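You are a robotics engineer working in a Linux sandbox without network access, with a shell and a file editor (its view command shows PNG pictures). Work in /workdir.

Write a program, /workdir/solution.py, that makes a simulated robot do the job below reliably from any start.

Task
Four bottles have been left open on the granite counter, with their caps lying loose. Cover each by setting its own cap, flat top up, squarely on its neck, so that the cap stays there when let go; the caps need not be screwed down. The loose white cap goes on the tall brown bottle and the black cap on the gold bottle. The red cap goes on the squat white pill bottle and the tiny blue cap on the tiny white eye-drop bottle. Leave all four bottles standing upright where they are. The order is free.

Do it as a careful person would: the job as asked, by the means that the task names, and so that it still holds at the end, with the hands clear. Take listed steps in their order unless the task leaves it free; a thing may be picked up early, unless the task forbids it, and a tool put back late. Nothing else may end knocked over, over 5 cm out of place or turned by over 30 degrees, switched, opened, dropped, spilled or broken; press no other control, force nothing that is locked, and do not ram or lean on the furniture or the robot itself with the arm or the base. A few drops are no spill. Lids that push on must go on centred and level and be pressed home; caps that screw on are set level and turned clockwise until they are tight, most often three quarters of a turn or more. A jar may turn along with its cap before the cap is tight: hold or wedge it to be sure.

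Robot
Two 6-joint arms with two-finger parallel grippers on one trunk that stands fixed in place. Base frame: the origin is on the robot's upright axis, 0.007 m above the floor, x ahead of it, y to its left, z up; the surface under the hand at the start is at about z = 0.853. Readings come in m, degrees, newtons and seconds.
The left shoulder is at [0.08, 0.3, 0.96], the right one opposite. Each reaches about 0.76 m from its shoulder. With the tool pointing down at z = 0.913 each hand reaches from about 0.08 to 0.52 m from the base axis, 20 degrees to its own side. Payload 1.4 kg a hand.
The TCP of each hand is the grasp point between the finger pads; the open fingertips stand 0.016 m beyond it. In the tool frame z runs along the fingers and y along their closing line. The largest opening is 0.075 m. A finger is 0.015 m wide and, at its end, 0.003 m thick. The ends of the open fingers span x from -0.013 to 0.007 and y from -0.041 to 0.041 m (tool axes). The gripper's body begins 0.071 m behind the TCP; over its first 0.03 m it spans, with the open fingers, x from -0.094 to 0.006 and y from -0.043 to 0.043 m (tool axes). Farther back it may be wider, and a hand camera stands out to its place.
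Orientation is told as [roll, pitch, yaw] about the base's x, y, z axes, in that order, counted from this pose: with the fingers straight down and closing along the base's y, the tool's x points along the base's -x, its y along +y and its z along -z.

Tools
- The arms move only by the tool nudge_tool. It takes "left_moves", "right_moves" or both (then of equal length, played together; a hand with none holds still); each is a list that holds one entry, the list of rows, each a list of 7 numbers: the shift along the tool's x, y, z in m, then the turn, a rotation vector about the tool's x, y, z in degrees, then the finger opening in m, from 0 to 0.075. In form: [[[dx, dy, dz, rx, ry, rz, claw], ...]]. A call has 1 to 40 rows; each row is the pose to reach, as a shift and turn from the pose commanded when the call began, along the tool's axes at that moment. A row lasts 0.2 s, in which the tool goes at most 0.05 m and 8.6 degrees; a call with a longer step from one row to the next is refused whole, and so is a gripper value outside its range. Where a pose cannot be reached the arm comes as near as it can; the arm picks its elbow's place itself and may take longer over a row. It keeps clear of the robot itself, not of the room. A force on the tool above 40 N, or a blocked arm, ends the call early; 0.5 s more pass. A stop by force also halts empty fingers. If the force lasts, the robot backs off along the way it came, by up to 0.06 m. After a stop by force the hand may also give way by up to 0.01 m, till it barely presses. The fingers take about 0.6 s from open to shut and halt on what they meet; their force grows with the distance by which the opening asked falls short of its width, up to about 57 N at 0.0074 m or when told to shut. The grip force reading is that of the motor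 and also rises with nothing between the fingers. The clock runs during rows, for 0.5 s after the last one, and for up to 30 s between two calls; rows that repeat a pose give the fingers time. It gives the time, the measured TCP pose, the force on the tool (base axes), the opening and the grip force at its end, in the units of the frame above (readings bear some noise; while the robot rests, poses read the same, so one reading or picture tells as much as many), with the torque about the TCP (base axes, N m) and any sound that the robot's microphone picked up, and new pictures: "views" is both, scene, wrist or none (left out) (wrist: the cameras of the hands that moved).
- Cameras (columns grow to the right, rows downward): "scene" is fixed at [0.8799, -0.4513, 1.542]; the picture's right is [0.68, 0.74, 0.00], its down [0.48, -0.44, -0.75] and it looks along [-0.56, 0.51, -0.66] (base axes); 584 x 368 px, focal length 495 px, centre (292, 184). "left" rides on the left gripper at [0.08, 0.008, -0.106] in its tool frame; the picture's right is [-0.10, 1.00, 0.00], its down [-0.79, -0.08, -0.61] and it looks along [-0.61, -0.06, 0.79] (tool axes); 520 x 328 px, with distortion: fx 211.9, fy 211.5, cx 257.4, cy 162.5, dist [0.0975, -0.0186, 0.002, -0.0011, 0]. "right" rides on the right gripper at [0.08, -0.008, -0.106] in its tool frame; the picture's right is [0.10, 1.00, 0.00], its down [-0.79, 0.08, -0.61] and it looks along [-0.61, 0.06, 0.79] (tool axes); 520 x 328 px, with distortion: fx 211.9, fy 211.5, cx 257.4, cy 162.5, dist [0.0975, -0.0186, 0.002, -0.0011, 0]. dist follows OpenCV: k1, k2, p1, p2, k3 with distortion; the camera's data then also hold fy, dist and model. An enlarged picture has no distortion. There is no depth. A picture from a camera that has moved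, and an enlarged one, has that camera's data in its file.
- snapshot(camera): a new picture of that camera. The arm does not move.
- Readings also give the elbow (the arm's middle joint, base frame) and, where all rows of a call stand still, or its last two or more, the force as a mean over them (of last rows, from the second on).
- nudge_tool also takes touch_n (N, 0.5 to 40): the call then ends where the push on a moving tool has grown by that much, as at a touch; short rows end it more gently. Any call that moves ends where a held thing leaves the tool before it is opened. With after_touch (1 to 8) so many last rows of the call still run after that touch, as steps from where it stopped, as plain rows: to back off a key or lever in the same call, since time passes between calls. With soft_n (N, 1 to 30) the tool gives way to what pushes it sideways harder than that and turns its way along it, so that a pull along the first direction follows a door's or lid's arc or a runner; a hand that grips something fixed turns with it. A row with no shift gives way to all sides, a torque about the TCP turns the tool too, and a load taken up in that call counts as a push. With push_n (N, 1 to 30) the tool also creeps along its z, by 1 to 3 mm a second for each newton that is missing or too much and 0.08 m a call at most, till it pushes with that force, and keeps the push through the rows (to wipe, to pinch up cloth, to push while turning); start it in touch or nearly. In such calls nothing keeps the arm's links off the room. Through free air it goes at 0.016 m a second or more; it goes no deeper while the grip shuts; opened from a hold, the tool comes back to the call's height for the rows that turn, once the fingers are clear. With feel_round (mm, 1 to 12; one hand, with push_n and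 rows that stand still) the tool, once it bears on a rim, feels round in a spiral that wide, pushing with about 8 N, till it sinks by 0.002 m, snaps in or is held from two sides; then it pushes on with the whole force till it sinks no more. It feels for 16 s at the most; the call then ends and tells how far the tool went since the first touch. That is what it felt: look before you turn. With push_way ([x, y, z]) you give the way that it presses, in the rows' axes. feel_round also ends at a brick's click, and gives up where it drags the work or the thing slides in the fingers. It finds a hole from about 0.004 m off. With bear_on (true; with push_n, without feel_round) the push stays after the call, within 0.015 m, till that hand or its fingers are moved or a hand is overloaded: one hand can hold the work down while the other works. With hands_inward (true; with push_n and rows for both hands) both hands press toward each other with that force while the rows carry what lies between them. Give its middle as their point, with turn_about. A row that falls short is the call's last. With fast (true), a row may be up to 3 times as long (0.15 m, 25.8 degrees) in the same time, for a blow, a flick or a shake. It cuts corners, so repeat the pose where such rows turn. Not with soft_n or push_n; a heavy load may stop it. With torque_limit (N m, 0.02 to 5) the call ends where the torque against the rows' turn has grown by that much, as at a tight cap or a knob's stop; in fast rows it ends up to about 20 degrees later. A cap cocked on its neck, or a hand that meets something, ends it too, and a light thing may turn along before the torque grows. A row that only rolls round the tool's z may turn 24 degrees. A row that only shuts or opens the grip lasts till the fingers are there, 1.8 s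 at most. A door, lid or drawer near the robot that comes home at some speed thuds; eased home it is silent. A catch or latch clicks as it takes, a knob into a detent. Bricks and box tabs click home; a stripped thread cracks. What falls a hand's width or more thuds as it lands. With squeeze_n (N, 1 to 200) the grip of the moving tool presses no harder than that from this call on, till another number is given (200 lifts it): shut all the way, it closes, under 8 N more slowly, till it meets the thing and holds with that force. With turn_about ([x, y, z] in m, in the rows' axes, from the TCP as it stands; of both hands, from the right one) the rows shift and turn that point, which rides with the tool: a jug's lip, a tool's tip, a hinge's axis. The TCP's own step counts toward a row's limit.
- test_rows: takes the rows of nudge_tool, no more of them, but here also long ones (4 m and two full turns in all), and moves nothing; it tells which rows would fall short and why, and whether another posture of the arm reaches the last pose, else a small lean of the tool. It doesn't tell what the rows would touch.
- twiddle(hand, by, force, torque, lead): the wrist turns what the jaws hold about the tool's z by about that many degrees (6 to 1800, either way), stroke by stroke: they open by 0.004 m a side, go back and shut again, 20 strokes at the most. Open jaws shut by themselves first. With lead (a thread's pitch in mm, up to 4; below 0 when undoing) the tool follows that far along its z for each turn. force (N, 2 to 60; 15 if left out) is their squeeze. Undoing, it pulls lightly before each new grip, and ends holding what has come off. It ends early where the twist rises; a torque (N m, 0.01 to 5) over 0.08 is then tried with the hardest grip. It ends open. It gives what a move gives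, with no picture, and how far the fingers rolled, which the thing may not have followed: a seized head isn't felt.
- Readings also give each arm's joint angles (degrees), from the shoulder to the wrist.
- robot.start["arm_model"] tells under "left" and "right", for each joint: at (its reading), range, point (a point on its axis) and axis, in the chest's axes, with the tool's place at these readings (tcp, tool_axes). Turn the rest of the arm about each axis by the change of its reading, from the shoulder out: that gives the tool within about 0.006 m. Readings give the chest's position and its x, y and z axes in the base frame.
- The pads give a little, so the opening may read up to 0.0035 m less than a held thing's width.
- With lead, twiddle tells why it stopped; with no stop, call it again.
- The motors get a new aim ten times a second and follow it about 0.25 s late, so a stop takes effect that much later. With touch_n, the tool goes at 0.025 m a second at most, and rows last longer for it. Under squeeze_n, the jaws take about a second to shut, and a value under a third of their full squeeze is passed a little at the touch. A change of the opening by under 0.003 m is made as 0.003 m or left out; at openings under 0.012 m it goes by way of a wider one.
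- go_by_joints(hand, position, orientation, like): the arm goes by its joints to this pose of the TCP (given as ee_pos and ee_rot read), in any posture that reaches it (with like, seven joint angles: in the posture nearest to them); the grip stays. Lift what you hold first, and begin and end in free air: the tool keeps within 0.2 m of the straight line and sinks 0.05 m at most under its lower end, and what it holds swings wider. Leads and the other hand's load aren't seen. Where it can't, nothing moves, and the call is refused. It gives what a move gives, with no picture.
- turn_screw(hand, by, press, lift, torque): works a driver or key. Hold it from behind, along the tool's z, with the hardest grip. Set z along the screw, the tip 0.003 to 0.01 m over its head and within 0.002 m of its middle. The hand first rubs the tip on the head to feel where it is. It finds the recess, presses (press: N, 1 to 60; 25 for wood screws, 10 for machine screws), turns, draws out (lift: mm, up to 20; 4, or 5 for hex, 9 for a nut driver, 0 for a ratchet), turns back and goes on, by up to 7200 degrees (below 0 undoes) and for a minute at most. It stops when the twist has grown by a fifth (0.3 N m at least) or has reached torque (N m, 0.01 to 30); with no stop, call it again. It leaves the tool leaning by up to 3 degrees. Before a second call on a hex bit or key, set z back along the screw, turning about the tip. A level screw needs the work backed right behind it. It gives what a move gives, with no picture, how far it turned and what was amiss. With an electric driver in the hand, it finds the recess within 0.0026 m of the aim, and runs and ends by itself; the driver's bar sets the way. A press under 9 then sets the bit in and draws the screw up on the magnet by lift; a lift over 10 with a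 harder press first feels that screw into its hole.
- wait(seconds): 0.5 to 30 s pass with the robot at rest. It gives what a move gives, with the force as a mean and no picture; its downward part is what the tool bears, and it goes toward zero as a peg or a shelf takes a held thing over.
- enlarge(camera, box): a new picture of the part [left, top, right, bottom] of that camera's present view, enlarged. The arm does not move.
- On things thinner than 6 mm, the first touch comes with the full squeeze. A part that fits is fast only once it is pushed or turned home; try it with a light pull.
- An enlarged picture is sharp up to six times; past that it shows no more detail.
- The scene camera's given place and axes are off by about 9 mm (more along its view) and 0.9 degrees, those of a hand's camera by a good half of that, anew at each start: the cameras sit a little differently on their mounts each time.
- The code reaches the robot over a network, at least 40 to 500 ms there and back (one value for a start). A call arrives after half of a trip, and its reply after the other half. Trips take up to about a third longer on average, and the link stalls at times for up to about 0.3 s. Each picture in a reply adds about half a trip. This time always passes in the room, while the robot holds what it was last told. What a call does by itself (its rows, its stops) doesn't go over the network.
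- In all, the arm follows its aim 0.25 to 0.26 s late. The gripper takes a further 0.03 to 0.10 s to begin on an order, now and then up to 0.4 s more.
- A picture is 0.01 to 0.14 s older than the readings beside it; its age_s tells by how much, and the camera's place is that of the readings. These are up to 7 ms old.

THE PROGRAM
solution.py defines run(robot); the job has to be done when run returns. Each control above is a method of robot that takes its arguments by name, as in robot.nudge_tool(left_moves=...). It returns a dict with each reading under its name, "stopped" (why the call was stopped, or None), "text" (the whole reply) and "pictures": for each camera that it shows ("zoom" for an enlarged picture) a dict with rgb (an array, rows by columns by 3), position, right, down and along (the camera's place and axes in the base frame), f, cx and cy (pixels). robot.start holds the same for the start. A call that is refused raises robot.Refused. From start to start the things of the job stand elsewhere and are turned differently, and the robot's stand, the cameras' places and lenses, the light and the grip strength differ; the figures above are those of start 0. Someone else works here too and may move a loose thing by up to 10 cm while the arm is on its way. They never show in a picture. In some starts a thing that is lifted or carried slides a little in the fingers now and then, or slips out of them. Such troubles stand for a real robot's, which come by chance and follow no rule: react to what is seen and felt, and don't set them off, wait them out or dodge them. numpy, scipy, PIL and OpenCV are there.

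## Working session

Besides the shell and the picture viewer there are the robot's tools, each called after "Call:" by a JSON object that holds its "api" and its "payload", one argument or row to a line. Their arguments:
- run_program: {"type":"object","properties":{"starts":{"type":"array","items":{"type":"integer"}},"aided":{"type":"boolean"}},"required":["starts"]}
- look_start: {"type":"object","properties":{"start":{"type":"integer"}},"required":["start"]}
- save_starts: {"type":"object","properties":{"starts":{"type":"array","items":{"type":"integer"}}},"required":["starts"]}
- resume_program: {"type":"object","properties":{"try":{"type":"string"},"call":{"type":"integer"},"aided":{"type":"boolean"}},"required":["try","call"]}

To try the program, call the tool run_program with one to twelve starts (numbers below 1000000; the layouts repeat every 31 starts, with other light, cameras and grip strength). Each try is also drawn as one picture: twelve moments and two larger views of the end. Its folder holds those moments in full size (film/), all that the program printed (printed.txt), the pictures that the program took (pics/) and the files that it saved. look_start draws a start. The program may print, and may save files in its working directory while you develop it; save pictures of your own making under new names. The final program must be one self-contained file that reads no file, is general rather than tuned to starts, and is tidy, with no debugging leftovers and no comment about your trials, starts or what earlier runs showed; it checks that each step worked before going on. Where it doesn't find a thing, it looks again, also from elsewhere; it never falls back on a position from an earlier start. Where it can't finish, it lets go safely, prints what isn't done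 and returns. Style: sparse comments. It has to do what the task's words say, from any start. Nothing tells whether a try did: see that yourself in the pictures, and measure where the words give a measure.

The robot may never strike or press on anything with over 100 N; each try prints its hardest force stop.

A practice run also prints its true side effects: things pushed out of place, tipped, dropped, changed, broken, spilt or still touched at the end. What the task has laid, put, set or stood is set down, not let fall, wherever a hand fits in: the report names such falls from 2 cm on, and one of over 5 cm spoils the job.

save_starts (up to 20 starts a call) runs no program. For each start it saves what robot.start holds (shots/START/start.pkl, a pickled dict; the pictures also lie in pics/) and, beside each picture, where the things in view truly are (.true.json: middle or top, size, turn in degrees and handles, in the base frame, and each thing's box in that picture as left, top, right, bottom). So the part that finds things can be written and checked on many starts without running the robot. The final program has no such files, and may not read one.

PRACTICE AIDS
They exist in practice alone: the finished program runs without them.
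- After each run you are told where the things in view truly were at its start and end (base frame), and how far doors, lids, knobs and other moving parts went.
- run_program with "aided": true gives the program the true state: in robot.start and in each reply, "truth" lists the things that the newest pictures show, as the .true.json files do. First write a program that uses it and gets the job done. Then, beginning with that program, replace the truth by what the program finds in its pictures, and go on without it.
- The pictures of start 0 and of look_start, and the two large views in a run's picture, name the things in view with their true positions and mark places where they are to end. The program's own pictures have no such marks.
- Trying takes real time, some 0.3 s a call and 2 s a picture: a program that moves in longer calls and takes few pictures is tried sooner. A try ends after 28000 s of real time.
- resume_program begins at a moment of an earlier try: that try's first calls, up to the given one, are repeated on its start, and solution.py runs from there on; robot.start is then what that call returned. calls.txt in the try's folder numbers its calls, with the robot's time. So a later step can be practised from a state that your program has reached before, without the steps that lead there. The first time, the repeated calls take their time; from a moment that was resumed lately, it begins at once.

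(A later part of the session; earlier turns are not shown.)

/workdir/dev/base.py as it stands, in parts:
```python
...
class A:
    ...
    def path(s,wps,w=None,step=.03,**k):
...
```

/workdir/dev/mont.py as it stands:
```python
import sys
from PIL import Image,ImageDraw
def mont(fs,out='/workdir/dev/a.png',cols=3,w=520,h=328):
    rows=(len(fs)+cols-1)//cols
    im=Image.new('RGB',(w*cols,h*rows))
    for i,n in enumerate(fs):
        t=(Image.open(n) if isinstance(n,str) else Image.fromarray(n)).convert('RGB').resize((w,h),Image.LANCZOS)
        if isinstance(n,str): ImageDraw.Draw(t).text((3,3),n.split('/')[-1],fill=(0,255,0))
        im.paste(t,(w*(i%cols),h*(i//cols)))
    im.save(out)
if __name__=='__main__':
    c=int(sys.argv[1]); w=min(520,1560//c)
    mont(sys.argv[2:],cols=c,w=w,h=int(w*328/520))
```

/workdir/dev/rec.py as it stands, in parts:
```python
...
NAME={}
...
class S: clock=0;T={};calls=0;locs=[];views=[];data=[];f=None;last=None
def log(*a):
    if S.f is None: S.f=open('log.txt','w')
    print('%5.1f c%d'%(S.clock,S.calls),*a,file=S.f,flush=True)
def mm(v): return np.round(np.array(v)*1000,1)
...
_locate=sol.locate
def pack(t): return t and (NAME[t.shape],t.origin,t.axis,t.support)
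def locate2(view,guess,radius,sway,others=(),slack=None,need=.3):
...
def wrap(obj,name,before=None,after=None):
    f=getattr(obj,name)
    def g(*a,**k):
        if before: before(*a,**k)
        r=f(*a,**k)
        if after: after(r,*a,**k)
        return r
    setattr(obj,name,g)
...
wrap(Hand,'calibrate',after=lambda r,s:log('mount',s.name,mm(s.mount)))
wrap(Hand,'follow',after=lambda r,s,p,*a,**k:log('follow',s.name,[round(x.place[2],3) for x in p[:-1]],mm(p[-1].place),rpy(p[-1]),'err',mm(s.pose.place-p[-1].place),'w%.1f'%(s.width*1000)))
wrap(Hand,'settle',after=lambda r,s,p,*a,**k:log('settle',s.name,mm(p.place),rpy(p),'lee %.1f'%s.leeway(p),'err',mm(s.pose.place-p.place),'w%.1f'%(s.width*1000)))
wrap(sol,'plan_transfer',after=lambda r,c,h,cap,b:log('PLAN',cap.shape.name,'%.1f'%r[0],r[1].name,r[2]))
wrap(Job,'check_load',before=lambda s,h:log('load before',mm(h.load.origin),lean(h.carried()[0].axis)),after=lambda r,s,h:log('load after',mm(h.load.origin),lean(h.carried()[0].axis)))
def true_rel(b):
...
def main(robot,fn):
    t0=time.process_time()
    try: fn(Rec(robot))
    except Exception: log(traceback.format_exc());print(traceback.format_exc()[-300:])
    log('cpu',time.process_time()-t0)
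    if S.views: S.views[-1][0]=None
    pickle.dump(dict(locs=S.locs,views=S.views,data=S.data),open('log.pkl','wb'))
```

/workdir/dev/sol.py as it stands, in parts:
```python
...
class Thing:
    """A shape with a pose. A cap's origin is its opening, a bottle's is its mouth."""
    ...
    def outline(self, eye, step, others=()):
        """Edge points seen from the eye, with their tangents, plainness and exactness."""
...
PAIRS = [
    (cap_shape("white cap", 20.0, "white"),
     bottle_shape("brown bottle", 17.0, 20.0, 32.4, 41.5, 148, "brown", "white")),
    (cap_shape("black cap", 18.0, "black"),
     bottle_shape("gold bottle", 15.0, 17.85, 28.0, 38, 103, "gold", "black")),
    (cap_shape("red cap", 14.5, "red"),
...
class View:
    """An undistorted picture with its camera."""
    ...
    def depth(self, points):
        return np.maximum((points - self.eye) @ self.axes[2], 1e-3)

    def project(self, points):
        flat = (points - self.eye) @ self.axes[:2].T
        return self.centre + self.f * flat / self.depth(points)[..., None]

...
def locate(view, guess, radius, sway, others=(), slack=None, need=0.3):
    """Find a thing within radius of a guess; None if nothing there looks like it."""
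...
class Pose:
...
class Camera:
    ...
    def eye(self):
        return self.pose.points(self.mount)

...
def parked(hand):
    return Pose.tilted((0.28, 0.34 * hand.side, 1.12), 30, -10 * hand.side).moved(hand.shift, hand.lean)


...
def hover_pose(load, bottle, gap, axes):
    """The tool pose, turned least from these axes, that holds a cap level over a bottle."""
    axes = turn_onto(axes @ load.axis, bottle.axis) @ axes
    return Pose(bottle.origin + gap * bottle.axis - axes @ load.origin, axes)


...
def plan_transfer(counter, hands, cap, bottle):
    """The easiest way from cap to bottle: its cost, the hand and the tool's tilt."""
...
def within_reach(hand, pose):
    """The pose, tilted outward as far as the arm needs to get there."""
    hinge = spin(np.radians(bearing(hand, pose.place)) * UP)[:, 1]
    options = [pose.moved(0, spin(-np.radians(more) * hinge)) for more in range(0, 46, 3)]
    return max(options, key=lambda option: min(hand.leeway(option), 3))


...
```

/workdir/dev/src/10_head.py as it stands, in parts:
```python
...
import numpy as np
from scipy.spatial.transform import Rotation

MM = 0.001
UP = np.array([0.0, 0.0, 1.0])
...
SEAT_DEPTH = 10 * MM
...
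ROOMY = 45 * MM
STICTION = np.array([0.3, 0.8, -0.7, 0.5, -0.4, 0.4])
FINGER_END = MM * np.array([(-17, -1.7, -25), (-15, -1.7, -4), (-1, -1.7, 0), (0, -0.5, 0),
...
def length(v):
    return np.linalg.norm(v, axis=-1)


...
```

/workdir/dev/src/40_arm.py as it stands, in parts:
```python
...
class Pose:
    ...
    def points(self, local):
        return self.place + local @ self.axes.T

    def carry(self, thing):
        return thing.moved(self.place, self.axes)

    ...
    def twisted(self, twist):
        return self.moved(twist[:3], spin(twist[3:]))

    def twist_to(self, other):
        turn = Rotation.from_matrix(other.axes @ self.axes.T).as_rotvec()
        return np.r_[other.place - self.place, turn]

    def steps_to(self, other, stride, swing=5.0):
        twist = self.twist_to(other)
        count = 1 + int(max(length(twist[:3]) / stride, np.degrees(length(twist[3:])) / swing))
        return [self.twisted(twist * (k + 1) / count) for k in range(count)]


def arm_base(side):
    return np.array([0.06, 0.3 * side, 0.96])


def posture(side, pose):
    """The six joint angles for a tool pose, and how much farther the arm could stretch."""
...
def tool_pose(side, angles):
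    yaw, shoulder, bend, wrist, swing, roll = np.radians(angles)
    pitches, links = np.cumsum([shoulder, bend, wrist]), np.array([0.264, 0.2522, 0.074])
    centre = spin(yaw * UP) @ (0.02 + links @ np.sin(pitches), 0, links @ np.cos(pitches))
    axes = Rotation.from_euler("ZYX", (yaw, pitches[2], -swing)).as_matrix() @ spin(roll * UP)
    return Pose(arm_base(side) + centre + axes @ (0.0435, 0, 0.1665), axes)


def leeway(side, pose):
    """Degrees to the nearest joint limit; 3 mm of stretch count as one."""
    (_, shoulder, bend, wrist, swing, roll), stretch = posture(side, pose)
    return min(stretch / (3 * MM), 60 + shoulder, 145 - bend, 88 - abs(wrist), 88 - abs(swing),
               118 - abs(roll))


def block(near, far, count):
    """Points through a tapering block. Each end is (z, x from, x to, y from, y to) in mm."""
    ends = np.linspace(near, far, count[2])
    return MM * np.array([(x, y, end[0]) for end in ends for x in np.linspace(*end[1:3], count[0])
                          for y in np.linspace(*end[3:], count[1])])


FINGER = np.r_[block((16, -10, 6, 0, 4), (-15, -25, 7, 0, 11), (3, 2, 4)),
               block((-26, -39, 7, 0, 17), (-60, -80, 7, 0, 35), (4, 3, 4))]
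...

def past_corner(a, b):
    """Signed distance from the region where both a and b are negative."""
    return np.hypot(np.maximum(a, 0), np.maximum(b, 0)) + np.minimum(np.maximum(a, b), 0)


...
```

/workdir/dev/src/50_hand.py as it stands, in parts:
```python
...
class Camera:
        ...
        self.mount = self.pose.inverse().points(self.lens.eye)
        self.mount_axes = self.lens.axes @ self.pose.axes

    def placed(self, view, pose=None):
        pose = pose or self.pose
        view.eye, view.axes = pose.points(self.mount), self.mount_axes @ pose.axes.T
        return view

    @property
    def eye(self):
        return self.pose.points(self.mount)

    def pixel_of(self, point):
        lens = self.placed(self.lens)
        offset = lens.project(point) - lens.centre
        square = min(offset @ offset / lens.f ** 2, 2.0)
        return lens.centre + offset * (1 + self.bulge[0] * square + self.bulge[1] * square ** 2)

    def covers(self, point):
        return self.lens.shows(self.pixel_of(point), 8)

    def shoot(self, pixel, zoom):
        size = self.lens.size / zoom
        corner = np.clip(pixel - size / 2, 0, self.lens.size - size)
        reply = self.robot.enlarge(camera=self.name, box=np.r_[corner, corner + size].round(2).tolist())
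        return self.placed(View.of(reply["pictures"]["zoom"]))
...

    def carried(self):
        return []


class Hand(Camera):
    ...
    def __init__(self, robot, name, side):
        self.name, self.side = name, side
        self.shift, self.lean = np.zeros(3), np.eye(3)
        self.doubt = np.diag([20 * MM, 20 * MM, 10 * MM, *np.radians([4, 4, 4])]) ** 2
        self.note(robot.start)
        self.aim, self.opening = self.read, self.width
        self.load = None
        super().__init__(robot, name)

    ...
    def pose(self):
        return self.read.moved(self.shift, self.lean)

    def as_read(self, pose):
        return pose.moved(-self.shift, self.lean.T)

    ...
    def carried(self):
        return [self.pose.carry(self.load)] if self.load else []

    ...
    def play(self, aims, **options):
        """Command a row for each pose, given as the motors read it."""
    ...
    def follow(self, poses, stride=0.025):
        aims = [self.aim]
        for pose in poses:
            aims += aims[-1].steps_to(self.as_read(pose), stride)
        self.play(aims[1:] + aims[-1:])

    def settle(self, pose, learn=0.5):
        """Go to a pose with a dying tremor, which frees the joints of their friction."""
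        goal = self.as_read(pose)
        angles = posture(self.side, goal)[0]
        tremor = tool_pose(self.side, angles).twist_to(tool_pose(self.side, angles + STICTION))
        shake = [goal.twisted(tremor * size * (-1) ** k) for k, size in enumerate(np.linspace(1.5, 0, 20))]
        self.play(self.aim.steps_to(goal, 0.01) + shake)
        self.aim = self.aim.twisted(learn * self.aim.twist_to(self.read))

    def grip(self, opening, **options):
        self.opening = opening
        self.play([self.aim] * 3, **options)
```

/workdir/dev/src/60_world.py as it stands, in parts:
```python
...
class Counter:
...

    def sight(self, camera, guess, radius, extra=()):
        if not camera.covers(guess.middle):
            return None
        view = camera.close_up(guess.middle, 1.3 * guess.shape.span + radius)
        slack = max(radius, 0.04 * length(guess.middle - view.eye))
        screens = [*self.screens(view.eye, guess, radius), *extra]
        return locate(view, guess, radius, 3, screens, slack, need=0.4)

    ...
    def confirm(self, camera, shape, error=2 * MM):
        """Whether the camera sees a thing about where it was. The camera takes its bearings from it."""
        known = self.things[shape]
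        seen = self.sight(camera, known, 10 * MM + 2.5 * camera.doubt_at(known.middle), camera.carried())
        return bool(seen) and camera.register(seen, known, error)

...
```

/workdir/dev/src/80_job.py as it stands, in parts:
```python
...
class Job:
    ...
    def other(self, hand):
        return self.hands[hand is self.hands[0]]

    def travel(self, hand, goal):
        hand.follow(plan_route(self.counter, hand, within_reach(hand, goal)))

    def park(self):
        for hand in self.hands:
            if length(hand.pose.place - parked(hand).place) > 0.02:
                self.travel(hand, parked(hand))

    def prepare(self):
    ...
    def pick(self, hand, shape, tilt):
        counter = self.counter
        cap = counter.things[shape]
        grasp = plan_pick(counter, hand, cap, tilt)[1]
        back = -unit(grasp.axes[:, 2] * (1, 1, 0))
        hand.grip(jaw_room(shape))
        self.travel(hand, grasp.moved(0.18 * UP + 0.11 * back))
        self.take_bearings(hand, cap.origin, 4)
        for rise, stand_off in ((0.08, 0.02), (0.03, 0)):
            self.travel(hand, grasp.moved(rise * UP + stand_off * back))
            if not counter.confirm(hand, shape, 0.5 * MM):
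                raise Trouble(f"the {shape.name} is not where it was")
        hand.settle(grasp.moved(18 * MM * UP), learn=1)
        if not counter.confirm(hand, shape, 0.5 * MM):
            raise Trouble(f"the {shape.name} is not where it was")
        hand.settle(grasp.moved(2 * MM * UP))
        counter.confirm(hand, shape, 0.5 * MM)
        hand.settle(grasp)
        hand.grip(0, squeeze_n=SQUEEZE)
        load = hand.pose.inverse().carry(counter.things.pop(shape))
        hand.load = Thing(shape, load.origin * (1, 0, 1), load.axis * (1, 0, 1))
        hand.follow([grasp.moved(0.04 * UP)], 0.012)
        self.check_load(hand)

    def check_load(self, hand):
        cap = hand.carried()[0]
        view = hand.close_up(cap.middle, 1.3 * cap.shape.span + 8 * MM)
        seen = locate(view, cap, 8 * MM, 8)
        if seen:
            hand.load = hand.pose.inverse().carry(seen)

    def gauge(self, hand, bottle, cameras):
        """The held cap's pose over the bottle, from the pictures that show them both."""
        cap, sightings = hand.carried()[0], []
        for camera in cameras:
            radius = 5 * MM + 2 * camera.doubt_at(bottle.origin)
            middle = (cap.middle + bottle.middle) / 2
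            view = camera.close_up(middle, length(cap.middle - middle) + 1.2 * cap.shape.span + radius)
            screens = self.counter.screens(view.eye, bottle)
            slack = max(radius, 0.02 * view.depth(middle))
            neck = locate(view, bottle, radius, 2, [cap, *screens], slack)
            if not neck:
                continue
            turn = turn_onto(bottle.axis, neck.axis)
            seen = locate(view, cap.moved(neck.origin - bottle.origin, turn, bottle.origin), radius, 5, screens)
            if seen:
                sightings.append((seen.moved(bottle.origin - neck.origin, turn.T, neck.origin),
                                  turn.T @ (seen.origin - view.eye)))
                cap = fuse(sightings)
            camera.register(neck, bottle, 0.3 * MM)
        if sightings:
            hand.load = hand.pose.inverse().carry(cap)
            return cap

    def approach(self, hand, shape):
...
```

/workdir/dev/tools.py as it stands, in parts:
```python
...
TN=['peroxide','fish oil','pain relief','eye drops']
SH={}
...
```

```bash
cd /workdir; head -135 runs/009_start5/log.txt | cut -c1-150 | tr -s ' '
```

```text
 4.0 c1 follow left [np.float64(0.996)] [ 280. 340. 1120.] [ -0. -30. -10.] err [ 0. 1.4 -2.4] w74.9
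 8.7 c7 mount left [ 83.1 8.1 -116. ]
 12.1 c8 follow right [np.float64(0.994)] [ 280. -340. 1120.] [ 0. -30. 10.] err [ 2.1 -0.8 0.6] w74.9
 16.8 c14 mount right [ 85.5 -12.7 -112.5]
 16.8 c19 L0 scene brown bottle r10 d1097 [ 2.4 10.5 8.2] [1. 0.7] s0.92 
 16.8 c19 ENTER brown bottle [ 623.9 -198.7 1006. ] [0. 0. 1.] err [ -3.1 -20.7 -8. ]
 16.8 c20 L1 scene gold bottle r10 d1095 [17.6 47.1 45.2] [-0.1 -3.3] s0.83 
 16.8 c20 ENTER gold bottle [575.8 -43.8 961. ] [0. 0. 1.] err [ -4.2 -15.8 -7.5]
 16.8 c21 L2 scene pill bottle r10 d1004 [12.3 32.7 42.2] [-5. -2.8] s0.74 
 16.8 c22 L3 scene pill bottle r10 d1004 [3.2 3.9 3.2] [-0.5 1.9] s0.42 
 16.8 c22 ENTER pill bottle [625.5 137.1 931. ] [0. 0. 1.] err [ -4.5 -11.9 -7.5]
 16.8 c23 L4 scene eye-drop bottle r10 d824 [2.8 4.4 7.2] [1.9 1.8] s0.91 
 16.8 c23 ENTER eye-drop bottle [593.6 301.8 916. ] [0. 0. 1.] err [ -6.4 -10.2 -8. ]
 16.8 c24 L5 scene white cap r10 d1297 [13. 34.8 30.4] [0.6 1.3] s0.66 
 16.8 c25 L6 scene white cap r10 d878 [-0.1 12.3 18.1] [ 1.3 -0.2] s0.39 MISS
 16.8 c26 L7 scene white cap r10 d878 [ 7.4 35.2 54.8] [-2.5 2.2] s0.43 
 16.8 c27 L8 scene white cap r10 d1088 [ 6.6 12.5 19.3] [0.6 1.6] s0.41 
 16.8 c28 L9 scene white cap r10 d1087 [14.2 12.7 26.2] [-2.7 0.2] s0.43 
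 16.8 c28 ENTER white cap [ 515.4 -233.9 858. ] [0. 0. 1.] err [ -6.6 -21.9 -8. ]
 16.8 c29 L10 scene black cap r10 d1176 [17.2 37.1 39.4] [ 0.2 -0.1] s0.97 
 16.8 c29 ENTER black cap [487.9 -50.9 858. ] [0. 0. 1.] err [ -8.1 -17.9 -8. ]
 16.8 c30 L11 scene red cap r10 d1087 [18.3 29.6 40. ] [ 1. -0.2] s0.95 
 16.8 c30 ENTER red cap [491.5 112.3 858. ] [0. 0. 1.] err [ -8.5 -14.7 -8. ]
 16.8 c31 L12 scene blue cap r10 d971 [17. 19. 36.4] [-0.6 -1.3] s0.93 
 16.8 c31 ENTER blue cap [484.9 274.9 858. ] [0. 0. 1.] err [ -9.1 -12.1 -8. ]
 16.8 c33 L13 left blue cap r110 d441 [31.6 29.4 17.6] [-1. -1.3] s0.93 
 16.8 c33 reg True [-16.4 -10.7 -6.3] [-1.4 2.9 -2.9]
 16.8 c34 L14 left red cap r51 d506 [-15.2 1.6 -3. ] [-1.4 -1.4] s0.96 
 16.8 c34 reg True [-13.9 -17.2 -6.3] [-2.7 3.2 -0.1]
 16.8 c35 L15 left eye-drop bottle r35 d516 [-27.1 -0.9 22.2] [-0.7 0.6] s0.14 MISS
 16.8 c36 L16 left pill bottle r34 d578 [-12.1 -4.1 6.1] [-1. -1.2] s0.33 MISS
 16.8 c37 L17 left black cap r46 d534 [-17. 10.3 4.3] [ 0.7 -1.8] s0.96 
 16.8 c37 reg True [-15. -22.8 -8. ] [-3. 3. 1.3]
 16.8 c38 L18 right white cap r111 d475 [25.5 5.5 24.9] [-3. 0.8] s0.67 
 16.8 c38 reg True [-9. -4.2 -6.2] [-0.3 3.8 0. ]
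 16.8 c39 L19 right black cap r53 d506 [-3.4 -8.4 0.9] [0.6 2.3] s0.97 
 16.8 c39 reg True [-8.9 -3.5 -8.4] [ 0.5 3.8 -0.3]
 16.8 c40 L20 right brown bottle r39 d526 [-5. 1.4 2.3] [0.8 1.6] s0.31 MISS
 16.8 c41 L21 right gold bottle r37 d537 [ -9.4 -10.3 3.7] [0.3 1.1] s0.83 
 16.8 c41 reg True [ -6.8 -4.2 -11.8] [ 1. 3.7 -0.1]
 16.8 c42 L22 right red cap r41 d542 [ 7.2 -1.8 -3.4] [0.2 0.6] s0.96 
 16.8 c42 reg True [ -5.7 -7.1 -11.6] [1.1 3.7 0.5]
 16.8 c42 PLAN blue cap 0.0 left 30
 32.9 c44 follow left [np.float64(1.112), np.float64(1.057)] [ 371.3 281.6 1057.4] [ 0. -30. -3.4] err [-1. 0.9 2.6] w42.1
 32.9 c45 L23 left blue cap r38 d325 [-0.6 -9.3 11.3] [-2.5 0.7] s0.94 
 32.9 c45 reg True [-14. -13.1 -15.9] [-2.9 3.6 0.9]
 32.9 c46 L24 left eye-drop bottle r28 d397 [-9.7 -2.1 6.4] [-1.2 0.1] s0.82 
 32.9 c46 reg True [-10.2 -13.8 -15.2] [-3. 4.5 1.5]
 32.9 c47 L25 left red cap r26 d348 [ 1.7 0.4 -0.7] [-0.6 0.8] s0.95 
 32.9 c47 reg True [-10.3 -13.5 -14.8] [-2.9 4.5 1.3]
 32.9 c48 L26 left pill bottle r22 d438 [-7.4 1. 2.9] [-0.2 0.6] s0.87 
 32.9 c48 reg True [ -9.8 -14.9 -14.6] [-2.8 4.7 1.7]
 36.2 c49 follow left [np.float64(1.053), np.float64(0.957)] [461.2 276.3 957.4] [ 0. -30. -3.4] err [-1.8 0. 1.6] w42.1
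 36.2 c50 L27 left blue cap r26 d205 [-1. -3.9 3.7] [-1.2 0.6] s0.93 
 36.2 c50 reg True [ -9.2 -11.1 -17.5] [-2.6 4.7 1.4]
 38.2 c51 follow left [np.float64(0.956), np.float64(0.907)] [481.1 275.1 907.4] [ 0. -30. -3.4] err [ 2. -0. 6.3] w42.1
 38.2 c52 L28 left blue cap r21 d165 [-0.6 -1.3 1.1] [-0.9 0.4] s0.92 
 38.2 c52 reg True [ -8.8 -9.7 -18.4] [-2.8 4.8 1.1]
 43.4 c53 settle left [481.1 275.1 895.4] [ 0. -30. -3.4] lee 50.8 err [-0.4 0.8 -1.4] w42.1
 43.4 c54 L29 left blue cap r18 d161 [0.1 0.1 0.5] [-0.9 0.8] s0.91 
 43.4 c54 reg True [ -8.8 -10. -18.8] [-2.6 4.8 1.1]
 48.6 c55 settle left [481.1 275.1 879.4] [ 0. -30. -3.4] lee 49.8 err [-0.2 -0. 0.8] w42.1
 48.6 c56 L30 left blue cap r17 d155 [-0. 0.5 0.1] [-0.5 0.4] s0.88 
 48.6 c56 reg True [ -8.7 -10.5 -18.8] [-2.5 4.9 1.1]
 53.7 c57 settle left [481.1 275.1 877.4] [ 0. -30. -3.4] lee 49.4 err [-0.3 -0.4 -0.2] w42.1
 57.4 c59 follow left [] [481.1 275.1 917.4] [ 0. -30. -3.4] err [-1.7 -0.4 -7.9] w19.1
 57.4 c59 load before [ 6.1 0. 18.6] [ 0.7 -0.1]
 57.4 c60 L31 left blue cap r8 d154 [ 0. -0. 0.4] [0.5 0.4] s0.79 
 57.4 c60 load after [ 5.9 -0. 18.3] [0.5 0.4]
 60.1 c61 follow left [np.float64(0.959), np.float64(0.975)] [589.6 301.7 974.8] [ 0.5 -29.7 -0.1] err [-1. -4.3 4.5] w19.1
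 60.1 c62 L32 left eye-drop bottle r26 d171 [-3.5 -0. 2.9] [-0.8 -0.4] s0.89 
 60.1 c62 reg True [ -6.1 -10.2 -20.6] [-2.8 5.3 1.1]
 65.5 c63 follow right [np.float64(1.109), np.float64(1.068)] [ 464.7 76.1 1068. ] [ 0. -50. 60.3] err [ 0.9 -3.5 5.1] w74.5
 65.5 c64 L33 right eye-drop bottle r105 d410 [-5.6 30.7 25. ] [ 0.8 -0.5] s0.69 
 65.5 c64 reg True [ -7.4 -27.8 -33.6] [ 0. 3.2 -1.3]
 65.5 c65 L34 right pill bottle r47 d301 [-7.3 -2.4 -7.7] [ 1.6 -0.8] s0.80 
 65.5 c65 reg True [ 1.4 -30.6 -31.5] [-0.9 2.2 1.1]
 71.4 c66 settle left [589.6 301.7 948.8] [ 0.5 -29.7 -0.1] lee 14.3 err [-1. -1.7 -5.9] w19.1
 71.4 c67 L35 left eye-drop bottle r13 d158 [-1.7 -1.8 1.1] [ 0.4 -0.3] s0.74 
 71.4 c67 L36 left blue cap r13 d152 [ 2.8 1.7 -1.7] [-1.2 -1.2] s0.76 
 71.4 c67 reg True [ -5.3 -8.3 -20.9] [-3. 5.1 1.2]
 71.4 c68 L37 right eye-drop bottle r18 d429 [-3.5 -7.9 4.6] [-1. -1.9] s0.85 
 71.4 c68 L38 right blue cap r18 d420 [-2.5 1.5 1.4] [-1.3 -3.3] s0.44 
 71.4 c68 reg True [ 2.2 -27.3 -30.9] [-1.4 2.5 1. ]
 71.4 c69 L39 scene eye-drop bottle r5 d849 [ 9.3 14.3 26.5] [1.7 1.6] s0.66 
 71.4 c69 L40 scene blue cap r5 d813 [-0.3 0.8 -0.4] [3.2 0.9] s0.24 MISS
 71.4 c69 GAUGE [-1.5 0.2 8.1] [-0.5 -1. ] | [ 1.6 -0. 6.4] [-0.9 1.5 7.8] true [-2. 0. 8.] 0 0
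 77.3 c70 settle left [591. 302.1 939. ] [ -1. -28.7 0.7] lee 13.9 err [0.4 1.2 6.1] w19.1
 77.3 c71 L41 left eye-drop bottle r11 d156 [-0.1 -0.4 -0.1] [0.1 0.1] s0.81 
 77.3 c71 L42 left blue cap r11 d153 [ 2.1 0.2 -0.8] [0.3 0.8] s0.80 
 77.3 c71 reg True [ -5.2 -8. -20.8] [-3. 5.1 1.2]
 77.3 c72 L43 right eye-drop bottle r16 d427 [-3.3 -7.1 2.9] [-0.7 -1.3] s0.82 
 77.3 c72 L44 right blue cap r16 d421 [-1.4 2.3 0.4] [-0.8 -1.7] s0.48 
 77.3 c72 reg True [ 2.5 -24.8 -30. ] [-1.7 2.7 0.8]
 77.3 c73 L45 scene eye-drop bottle r5 d849 [ 8.9 13.8 25.5] [1.6 1.5] s0.71 
 77.3 c73 L46 scene blue cap r5 d811 [-0.7 -0.5 0.4] [3.4 3.5] s0.26 MISS
 77.3 c73 GAUGE [ 0.3 1.6 11. ] [0.3 0.6] | [2.7 1.5 9.8] [ 1.3 3.8 10.1] true [ 0. 2. 11.] 1 0
 83.2 c74 settle left [591.1 301.8 938.6] [ -0.2 -29.5 0.4] lee 15.1 err [-0.1 0.7 0. ] w19.1
 83.2 c75 L47 left eye-drop bottle r10 d154 [-0.5 0.7 0.5] [-0.1 0.2] s0.80 
 83.2 c75 L48 left blue cap r10 d151 [ 3.2 -0.9 -1.9] [-2.3 0.8] s0.76 
 83.2 c75 reg True [ -5.1 -8.6 -21.1] [-3. 5.1 1.2]
 83.2 c76 L49 right eye-drop bottle r15 d426 [-2.6 -5.5 2.3] [-0.8 -1.5] s0.81 
 83.2 c76 L50 right blue cap r15 d420 [-1.8 2.9 0.8] [-2. -3.3] s0.41 
 83.2 c76 reg True [ 2.6 -23. -28.9] [-1.9 2.9 0.7]
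 83.2 c77 L51 scene eye-drop bottle r5 d849 [ 9.3 14.4 26.8] [1.6 1.5] s0.58 
 83.2 c77 L52 scene blue cap r5 d815 [-0.9 -0.6 0. ] [3. 2.4] s0.26 MISS
 83.2 c77 GAUGE [0.1 0. 4.4] [-0.9 0.5] | [ 3.1 -0.2 2.7] [1.4 2.8 3.4] true [0. 0. 4.] 0 0
 86.2 c79 L53 left eye-drop bottle r10 d149 [0.1 0.1 0.5] [1.1 0.2] s0.83 
 86.2 c79 L54 left blue cap r10 d152 [ 2. -0.1 -1.5] [-0.6 0.2] s0.79 
 86.2 c79 reg True [ -5.2 -8.7 -21.4] [-2.9 4.9 1.2]
 86.2 c80 L55 right eye-drop bottle r14 d425 [-1.9 -5.1 2.3] [ 0. -1.] s0.75 
 86.2 c80 L56 right blue cap r14 d421 [-1.7 3. 0.7] [-1.5 -2.6] s0.50 
 86.2 c80 reg True [ 0.9 -21.1 -28.5] [-2. 2.9 0.2]
 86.2 c81 L57 scene eye-drop bottle r5 d849 [ 9.2 13.3 24.8] [2. 1.2] s0.46 
 86.2 c81 L58 scene blue cap r5 d823 [ 1. 3.9 -4.4] [7. 5.2] s0.44 
 86.2 c81 GAUGE [ 0.8 0.1 -5.2] [ 0.3 -0.1] | [ 4. -0.2 -6.1] [ 2.3 2.7 -5.4] [ 2.2 3.9 -8.8] true [ 1. 0. -4.] 0 0
 88.1 c82 TRUTH moved eye drops [2. 0. 0.] 1
 88.1 c83 L59 left eye-drop bottle r9 d147 [ 1.2 -0.2 0.4] [-0.2 0.1] s0.94 
 88.1 c83 L60 left blue cap r9 d152 [ 1.9 -0.1 -1.2] [-0.9 0.5] s0.76 
 88.1 c83 reg True [ -5.8 -8.5 -22.1] [-2.9 4.9 1.2]
 88.1 c84 L61 right eye-drop bottle r13 d424 [-0.8 -5.5 2.5] [-0.8 -0.8] s0.76 
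 88.1 c84 L62 right blue cap r13 d421 [-1.4 3.5 0.4] [-1.3 -2.4] s0.46 
 88.1 c84 reg True [ -7.6 -12.8 -29. ] [-2. 3.3 -2.3]
 88.1 c85 L63 scene eye-drop bottle r5 d849 [ 9.3 11.5 21.4] [0.5 1.2] s0.43 
 88.1 c85 L64 scene blue cap r5 d829 [ 1.7 2.1 -4.3] [0. 3.4] s0.43 
 88.1 c85 GAUGE [ 0. 0.1 -9.3] [-0.5 0.4] | [ 2.6 -0.2 -10.2] [ 1.3 3.2 -9.8] [ 1.4 2.2 -12.8] true [-1. 0. -9.] 0 1
 89.9 c87 L65 left eye-drop bottle r9 d147 [ 0.6 -0. -0.1] [-0.2 0.1] s0.93 
 89.9 c87 L66 left blue cap r9 d152 [ 2.5 -0.2 -0.9] [-0.7 0.2] s0.77 
 89.9 c87 reg True [ -6. -8.5 -22.1] [-2.9 5. 1.2]
 89.9 c88 L67 right eye-drop bottle r13 d421 [-0.2 -3.2 1.4] [-0.5 -0.6] s0.86 
 89.9 c88 L68 right blue cap r13 d420 [-0.8 4. 0.1] [-1.2 -2.8] s0.46 
 89.9 c88 reg True [-11.5 -4.2 -30.7] [-2. 3.6 -3.9]
 89.9 c89 L69 scene eye-drop bottle r5 d849 [ 9.3 11.3 21.1] [0.6 1.2] s0.41 
 89.9 c89 L70 scene blue cap r5 d830 [ 1.8 2.3 -4.1] [-0.2 2.8] s0.46 
 89.9 c89 GAUGE [ 0.1 0.1 -9.4] [-0.6 0.1] | [ 2.5 -0.2 -10.2] [ 1.7 3.8 -10.1] [ 1.5 2.3 -12.6] true [-1. 0. -9.] 0 1
```

```bash
cd /workdir; tail -n +136 runs/009_start5/log.txt | grep -E "GAUGE|TRUTH|TEXT|PLAN|load|cpu|MISS" | cut -c1-170 | tr -s ' '
```

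```text
103.2 c93 PLAN red cap 0.9 left 38
132.4 c110 load before [ 7.2 -0. 17.9] [ 0.5 -0.3]
132.4 c111 load after [ 7.1 -0.1 17.6] [0.6 0.6]
145.9 c120 GAUGE [-0.3 2.8 9.1] [ 0.6 -0.4] | [2.5 1.9 7.7] [1.8 7.7 7.1] [-1.5 -0.5 6. ] true [0. 3. 9.5] 1 0
151.7 c124 GAUGE [ 2.1 1.8 10.5] [-0.7 0.3] | [4.1 1.2 9.6] [4. 6.3 8.6] [ 0.9 -1.4 7.5] true [ 2. 2. 10.5] 1 0
157.6 c128 GAUGE [-0.1 -0.4 9.7] [-0.4 0.1] | [ 1.2 -0.9 9.1] [1.7 3.9 7.9] [-1.4 -3.9 6.4] true [ 0. -1. 9.5] 0 0
163.4 c132 GAUGE [-0.6 -0.3 4.8] [0.1 0.3] | [ 2.4 -1.4 3.3] [1.4 4.2 2.8] [-1.7 -3.4 2.1] true [-1. 0. 4.5] 0 0
169.1 c136 GAUGE [0.3 0.6 5.6] [-0.4 -0.6] | [ 3.4 -0.4 4.1] [2.5 5.8 3.5] [-1. -2.8 2.2] true [0. 0. 5.5] 1 0
176.9 c141 GAUGE [ 4.1 -2. 0.1] [-0.6 -0. ] | [ 6.5 -2.8 -0.9] [ 5.8 1.9 -1.5] [ 3.4 -3.7 -2. ] true [ 4. -2. 0.5] 1 0
178.9 c145 GAUGE [ 5.2 -2.2 0.2] [-1.2 0.4] | [ 7.6 -3.1 -0.8] [ 6.9 1.7 -1.4] [ 4.2 -4.8 -2.7] true [ 5. -2. 0.5] 1 0
184.9 c149 GAUGE [ 5.7 -1.3 3.1] [-1.8 0.5] | [ 9. -2.5 1.8] [7.5 2.6 1.5] [ 4.6 -4. 0.3] true [ 5. -1. 3.5] 1 0
190.6 c153 GAUGE [-1.1 -0.1 9.3] [0.1 0.1] | [ 0.7 -0.7 8.5] [0.6 4. 7.5] [-2.4 -3.5 5.9] true [-1. 0. 9.5] 0 0
196.4 c157 GAUGE [-0.6 -0.9 2.4] [ 0.3 -0.1] | [ 1.1 -1.5 1.4] [1.8 4.7 0.3] [-1.8 -3.9 -0.9] true [-1. -1. 2.5] 0 0
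202.2 c161 GAUGE [0.9 0.2 4.7] [-0.3 0.4] | [ 4.4 -0.9 3.1] [3.1 5.2 2.7] [-0.3 -3.1 1.5] true [1. 0. 4.5] 0 0
208.0 c165 GAUGE [-0. -0. 3.2] [-0.3 -0.5] | [ 2. -0.7 2.3] [0.9 2.1 2. ] [-1.2 -2.9 0.4] true [0. 0. 3.5] 1 0
210.9 c169 GAUGE [ 0. 0. -10.3] [0.2 0.3] | [ 2.2 -0.9 -10.6] [ 1.8 4.1 -11.4] [ 0.8 2.3 -13.7] true [ 0. 0. -9.5] 1 1
212.8 c173 GAUGE [ 0. 0.1 -10.3] [0.2 0.2] | [ 1.4 -0.6 -10.2] [ 2. 4.6 -11.6] [ 0.7 1.9 -14.2] true [ 0. 0. -9.5] 0 0
214.5 c177 GAUGE [ 0. 0.1 -10.3] [0.2 0.1] | [ 1.2 -0.5 -10.1] [ 2. 4.7 -11.6] [ 0.6 1.8 -14.4] true [ 0. 0. -9.5] 0 0
227.3 c181 PLAN black cap 1.0 right 42
257.5 c198 load before [ 9.6 0. 18.2] [1.2 0.8]
257.5 c199 load after [ 9.7 -0.3 18.2] [1.8 0.6]
264.2 c204 L184 left brown bottle r37 d567 [-4.2 -1.3 1.6] [-0.3 1. ] s0.38 MISS
270.4 c209 GAUGE [ 3.4 -0.3 12.7] [0. 0.6] | [ 3.6 -0. 12.4] [ 3.7 -1. 12.9] [ 2.9 -2.2 10.5] true [ 4. 0. 13.5] 0 0
276.4 c213 GAUGE [ 1.8 -0.8 2.9] [-0.6 -0.8] | [ 2.8 -0.3 2.6] [-0.3 2.7 4.3] [ 1. -3. 1.2] true [ 2. -1. 3.5] 1 0
282.3 c217 GAUGE [ 0.4 -0.1 6.9] [0.8 0.7] | [1.1 0.3 6.5] [ 1.7 -2.1 6.5] [-0.1 -1.7 5.1] true [1. 0. 7.5] 0 0
288.1 c221 GAUGE [ 1.2 -0.8 4.6] [-0.1 0.1] | [2.5 0. 4. ] [ 2.6 -3.1 4. ] [ 0.4 -3.1 2.1] true [ 2. -1. 5.5] 0 0
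294.0 c225 GAUGE [-1.5 1. 4.3] [-0.3 -0.8] | [-0.6 1.4 4.1] [-4.4 5.6 6.2] [-2.1 -0.4 3.2] true [-1. 1. 5.5] 0 0
301.9 c230 GAUGE [-0. -0.1 -9.8] [0. 0.4] | [ 1.7 0.9 -10.5] [-0.4 0.5 -9.3] [ 0. 0.1 -9.7] true [ 0. 0. -9.5] 1 1
304.0 c234 GAUGE [ 0. -0.2 -9.9] [0. 0.4] | [ 1.6 0.8 -10.4] [-0. -0.1 -9.6] [ 0. -0.1 -10. ] true [ 0. 0. -9.5] 1 1
306.0 c238 GAUGE [-0. -0.2 -9.8] [0.1 0.5] | [ 1.7 0.9 -10.5] [-0.2 0.1 -9.4] [ 0.2 0.6 -9.2] true [ 0. 0. -9.5] 0 1
318.3 c242 PLAN white cap 1.7 right 46
347.3 c259 load before [ 7.2 -0. 17.3] [0.9 0.2]
347.3 c260 load after [10.7 -2.4 16.1] [7.7 4. ]
361.4 c269 GAUGE [ 6. 5.2 10.2] [-6.3 -3.3] | [ 5.4 5.1 10.1] [ 1.4 14.4 11.8] [ 6.5 7.2 12. ] true [ 5. 4. 10.] 7 0
367.5 c273 GAUGE [-2.4 -0.5 3.7] [ 0.4 -0.3] | [-2.7 -0.5 3.6] [-6.2 7.2 5.2] [-2. 0.3 4.8] true [-2. -1. 3.] 1 0
373.3 c277 GAUGE [-0.4 0.2 8.3] [-0.8 -0.3] | [0.2 0.4 8. ] [-3.8 7. 9.4] [-0.1 0.4 8.8] true [ 0. -1. 8.] 1 0
379.1 c281 GAUGE [-1.3 -0.4 10.3] [-0.2 0. ] | [-1. -0.2 9.9] [-4.8 6.7 11.6] [-1.1 -0.4 10.7] true [-1. -1. 10.] 0 0
385.0 c285 GAUGE [0.4 0.2 3.9] [-0.1 -0.3] | [0.7 0.4 3.7] [-3. 7. 5.3] [0.8 0.8 4.8] true [ 0. -1. 3.] 0 0
388.0 c289 L280 scene brown bottle r5 d1098 [ 3. 10.9 8.5] [ 0.9 -0. ] s0.29 MISS
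388.0 c289 GAUGE [-0.1 0.2 -9.9] [ 0.6 -0. ] | [ 1.3 0.5 -10.5] [-1.6 3.2 -8.8] true [ 0. -1. -10.] 0 0
389.9 c293 GAUGE [ 0.1 -0.4 -10.1] [0.1 0.6] | [ 5.1 0.9 -11.7] [-2.5 4.9 -8.5] [ 0.3 0.5 -9. ] true [ 0. 0. -10.] 1 1
391.8 c297 GAUGE [ -0.2 0.3 -10.5] [0.7 0.4] | [ 10.8 3.5 -14.4] [ -0.3 -0.6 -10. ] [ 0.3 0.5 -9.1] true [ 0. 0. -10.] 1 1
404.5 c301 cpu 41.391819425
```

```bash
cd /workdir/dev; cat >> tools.py <<'E'
_logs={}
def load(run):
    if run not in _logs: _logs[run]=pickle.load(open(f'/workdir/runs/{run}/log.pkl','rb'))
    return _logs[run]
def unpack(p): return p and (Thing(SH[p[0]],*p[1:]) if p[0]!='finger' else Finger(Pose(p[1],p[2]),*p[3:]))
def getloc(run,i):
    D=load(run);l=dict(D['locs'][i]);v=D['views'][l['view']]
    l['view']=View(cv2.imdecode(v[1],1),*v[2:6]);l['cam']=v[6]
    l['guess'],l['res']=unpack(l['guess']),unpack(l['res']);l['others']=[unpack(o) for o in l['others']]
    return l
def drawloc(l,res=None,crop=1.7,text='',size=390):
    v=l['view'];t=res or l['res'];u=v.project(t.middle);r=crop*t.shape.span*v.f/v.depth(t.origin) if crop else 170
    if not crop: u=v.size/2
    k=size/(2*r);sg=1 if l['cam']=='scene' else -1
    M=np.c_[np.eye(2)*k*sg,size/2-k*sg*u]
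    im=cv2.warpAffine((255*(v.rgb/255)**.7).astype(np.uint8),M,(size,size),flags=cv2.INTER_CUBIC)
    P,_,pl,ex=t.outline(v.eye,9/k*v.depth(t.origin)/v.f,l['others'])
    for q,e in zip(v.project(P)*k*sg+M[:,2],ex):
        cv2.circle(im,tuple(int(x) for x in np.clip(np.round(q*16),-1e6,1e6)),14,(0,255,0) if e>.6 else (0,255,255),-1,cv2.LINE_AA,4)
    cv2.putText(im,text+' %.2f'%t.support,(4,16),0,.5,(255,0,255),2)
    return im
def show(items,cols=4,crop=1.7):
    size=min(390,1560//cols)
    mont([drawloc(getloc(r,i),crop=crop,text=f'{r[9:]}:{i}',size=size) for r,i in items],cols=cols,w=size,h=size)
E
python - <<'E'
from tools import *
r='009_start5';D=load(r)
ii=[i for i,l in enumerate(D['locs']) if l['caller']=='gauge' and 'cap' in l['guess'][0]]
pick=[]
for n in TN[::-1]:
    pick+=[i for i in ii if D['locs'][i]['guess'][0]==n+' cap'][3:6]
show([(r,i) for i in pick[0::3]+pick[1::3]+pick[2::3]],crop=2.2)
E
```

```text
(no output)
```

View /workdir/dev/a.png

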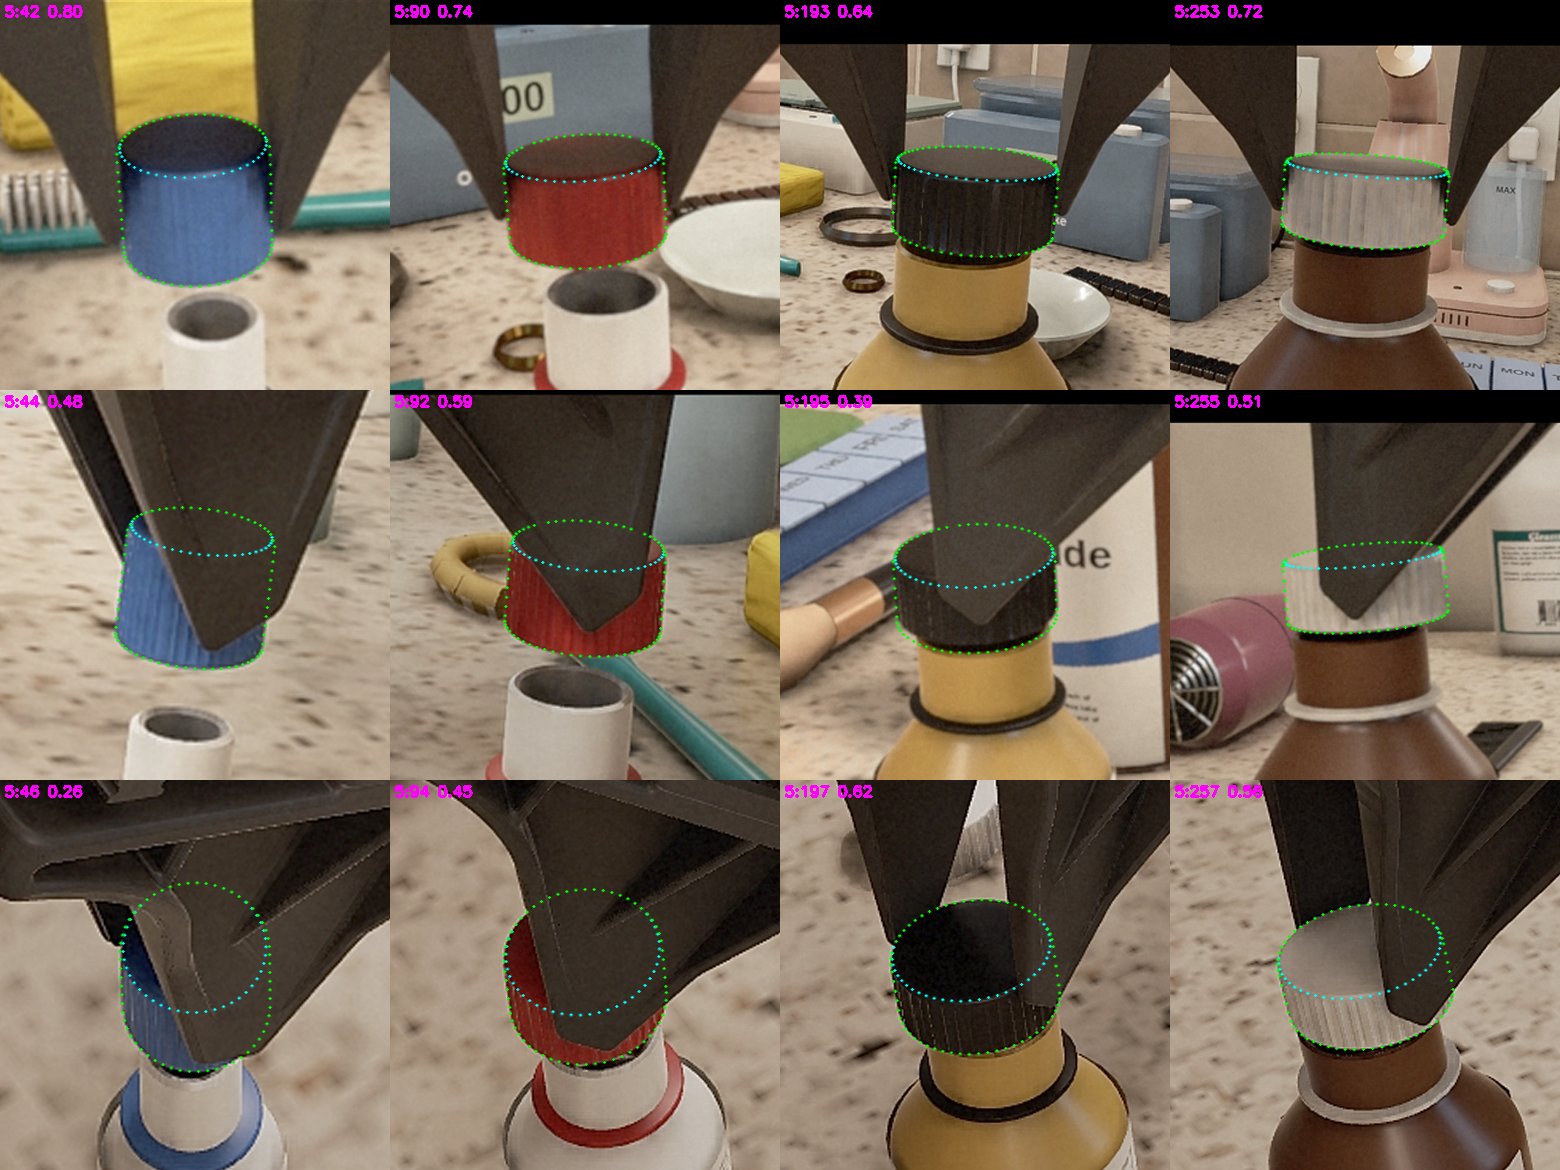

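```bash
cd /workdir/dev; python - <<'E'
p='src/40_arm.py';s=open(p).read()
s=s.replace('''def leeway(side''','''def bent(side, pose, change):
    """The pose after the joints have turned by so many degrees."""
    angles = posture(side, pose)[0]
    return pose.twisted(tool_pose(side, angles).twist_to(tool_pose(side, angles + change)))


def leeway(side''')
a=s.index("FINGER = np.r_");b=s.index("PALM = ")
s=s[:a]+'''FINGER = np.r_[block((16, -8, 6, 0, 4), (-12, -30, 7, 0, 9), (3, 2, 4)),
               block((-24, -41, 7, 0, 16), (-60, -80, 7, 0, 35), (4, 3, 4))]
'''+s[b:]
s=s.replace('''def past_corner''','''class Solid:
    """A convex part of a hand, which may hide things from a camera."""

    def __init__(self, corners):
        self.corners = corners
        self.planes = ConvexHull(corners).equations

    def moved(self, shift, turn, about):
        return Solid(about + (self.corners - about) @ turn.T + shift)

    def hides(self, points, eye):
        here, there = (p @ self.planes[:, :3].T + self.planes[:, 3] for p in (points, eye))
        crossing = here / (here - there + 1e-12)
        enters = np.where(here > 0, np.where(there > 0, 2, crossing), 0).max(1)
        return enters < np.where(there > 0, crossing, 1).clip(max=1).min(1)


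def hand_solids(pose, opening):
    finger = block((17, -8, 8, -0.8, 4), (-60, -75, 8, -0.8, 28), (2, 2, 2)) + (0, opening / 2, 0)
    palm = block((-55, -90, 6, -50, 50), (-200, -85, 0, -35, 35), (2, 2, 2))
    return [Solid(pose.points(part)) for part in (finger, finger * (1, -1, 1), palm)]


def past_corner''')
open(p,'w').write(s)
p='src/10_head.py';s=open(p).read()
s=s.replace("from scipy.spatial.transform","from scipy.spatial import ConvexHull\nfrom scipy.spatial.transform")
s=s.replace("STICTION = np.array([0.3, 0.8, -0.7, 0.5, -0.4, 0.4])","RUN_UP = np.array([1.0, -3.3, -2.8, 2.2, -1.5, 1.5])")
open(p,'w').write(s)
p='src/50_hand.py';s=open(p).read()
a=s.index("    def settle(");b=s.index("    def grip(")
s=s[:a]+'''    def settle(self, pose):
        """Come down to a pose with every joint turning its usual way, so that the arm lags as it did last."""
        goal = self.as_read(pose).twisted(self.lag)
        descent = [bent(self.side, goal, RUN_UP * share) for share in np.linspace(1, 0, 9) ** 1.5]
        self.play(self.aim.steps_to(descent[0], 0.015) + descent)
        self.lag = self.read.twist_to(self.aim)

    def dip(self, depth):
        """Lower the tool by the shoulder alone, while friction keeps the other joints still."""
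        angle = np.degrees(depth / length((self.aim.place - arm_base(self.side))[:2]))
        self.play(self.aim.steps_to(bent(self.side, self.aim, angle * np.eye(6)[1]), 1.5 * MM))

'''+s[b:]
s=s.replace("        self.load = None\n","        self.load, self.lag = None, np.zeros(6)\n")
s=s.replace('''    def carried(self):
        return []
''','''    def blinds(self):
        return []
''')
s=s.replace('''    def carried(self):
        return [self.pose.carry(self.load)] if self.load else []
''','''    @property
    def cap(self):
        return self.pose.carry(self.load)

    def solids(self):
        return hand_solids(self.pose, self.width)

    def blinds(self):
        return self.solids() + ([self.cap] if self.load else [])
''')
open(p,'w').write(s)
p='src/60_world.py';s=open(p).read()
s=s.replace("def sight(self, camera, guess, radius, extra=()):","def sight(self, camera, guess, radius):").replace("*extra]","*camera.blinds()]").replace(", camera.carried())",")")
open(p,'w').write(s)
p='src/80_job.py';s=open(p).read()
s=s.replace("hand.carried()[0]","hand.cap").replace(", learn=1)",")").replace("locate(view, cap, 8 * MM, 8)","locate(view, cap, 8 * MM, 8, hand.solids())")
s=s.replace("[cap, *screens], slack)","[cap, *screens], slack)").replace('''            seen = locate(view, cap.moved(neck.origin - bottle.origin, turn, bottle.origin), radius, 5, screens)
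''','''            guess, *fingers = (part.moved(neck.origin - bottle.origin, turn, bottle.origin)
                               for part in (cap, *hand.solids()))
            seen = locate(view, guess, 5 * MM, 5, screens + fingers)
''')
open(p,'w').write(s)
s=open('rec.py').read()
s=s.replace("h.carried()[0]","h.cap").replace("def pack(t): return t and (NAME","def pack(t): return ('solid',t.corners) if isinstance(t,Solid) else t and (NAME").replace("[round(x.place[2],3) for x in p[:-1]]","[int(x.place[2]*1000) for x in p[:-1]]")
s=s.replace("'lee %.1f'%s.leeway(p),'err',mm(s.pose.place-p.place),","'lee %.1f'%s.leeway(p),'err',mm(s.pose.place-p.place),'jl',str(np.round(100*(posture(s.side,s.aim)[0]-posture(s.side,s.read)[0])).astype(int)),")
s=s.replace("wrap(sol,'plan_transfer'","wrap(Hand,'dip',before=lambda s,d:setattr(S,'r0',s.read),after=lambda r,s,d:log('dip',mm(d),'moved',mm(s.read.place-S.r0.place),'dq',np.round(100*(posture(s.side,s.read)[0]-posture(s.side,S.r0)[0])).astype(int)))\nwrap(sol,'plan_transfer'")
open('rec.py','w').write(s)
s=open('tools.py').read()
s=s.replace("if p[0]!='finger' else Finger(Pose(p[1],p[2]),*p[3:]))","if p[0]!='solid' else Solid(p[1]))")
open('tools.py','w').write(s)
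E
./build.sh
cat > ../solution.py <<'E'
import sys; sys.path.insert(0,'/workdir/dev')
from rec import *
def body(robot):
    job=Job(robot);job.prepare();C=job.counter
    for cap,bot in PAIRS[::-1]:
        cost,hand,tilt=sol.plan_transfer(C,job.hands,C.things[cap],C.things[bot])
        job.pick(hand,cap,tilt);job.approach(hand,bot);b=C.things[bot]
        cams=[hand,job.other(hand),job.scene];ok=False
        for attempt in range(3):
            for i in range(6):
                c=job.gauge(hand,b,cams);d=c.origin-b.origin
                if i==5 or i>2 and length(d[:2])<.0005 and d[2]<.0065 and d[2]>.001: break
                hand.settle(hover_pose(hand.load,b,.004,hand.pose.axes))
            hand.dip(d[2]+.003)
            c=job.gauge(hand,b,cams)
            if (c.origin-b.origin)[2]<-.001:
                hand.dip(.009+(c.origin-b.origin)[2])
                c=job.gauge(hand,b,cams);ok=True;break
            hand.settle(hand.pose.moved(.006*UP))
        print(cap.name,ok,attempt,end='; ')
        if not ok: return
        hand.grip(hand.width+.016);hand.load=None
        hand.follow([within_reach(hand,hand.pose.moved(.04*UP))],.008)
        C.things[cap]=Thing(cap,b.origin-SEAT_DEPTH*UP)
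        job.travel(job.other(hand),parked(job.other(hand)));job.park()
def run(robot): main(robot,body)
E
```

```text
(no output)
```

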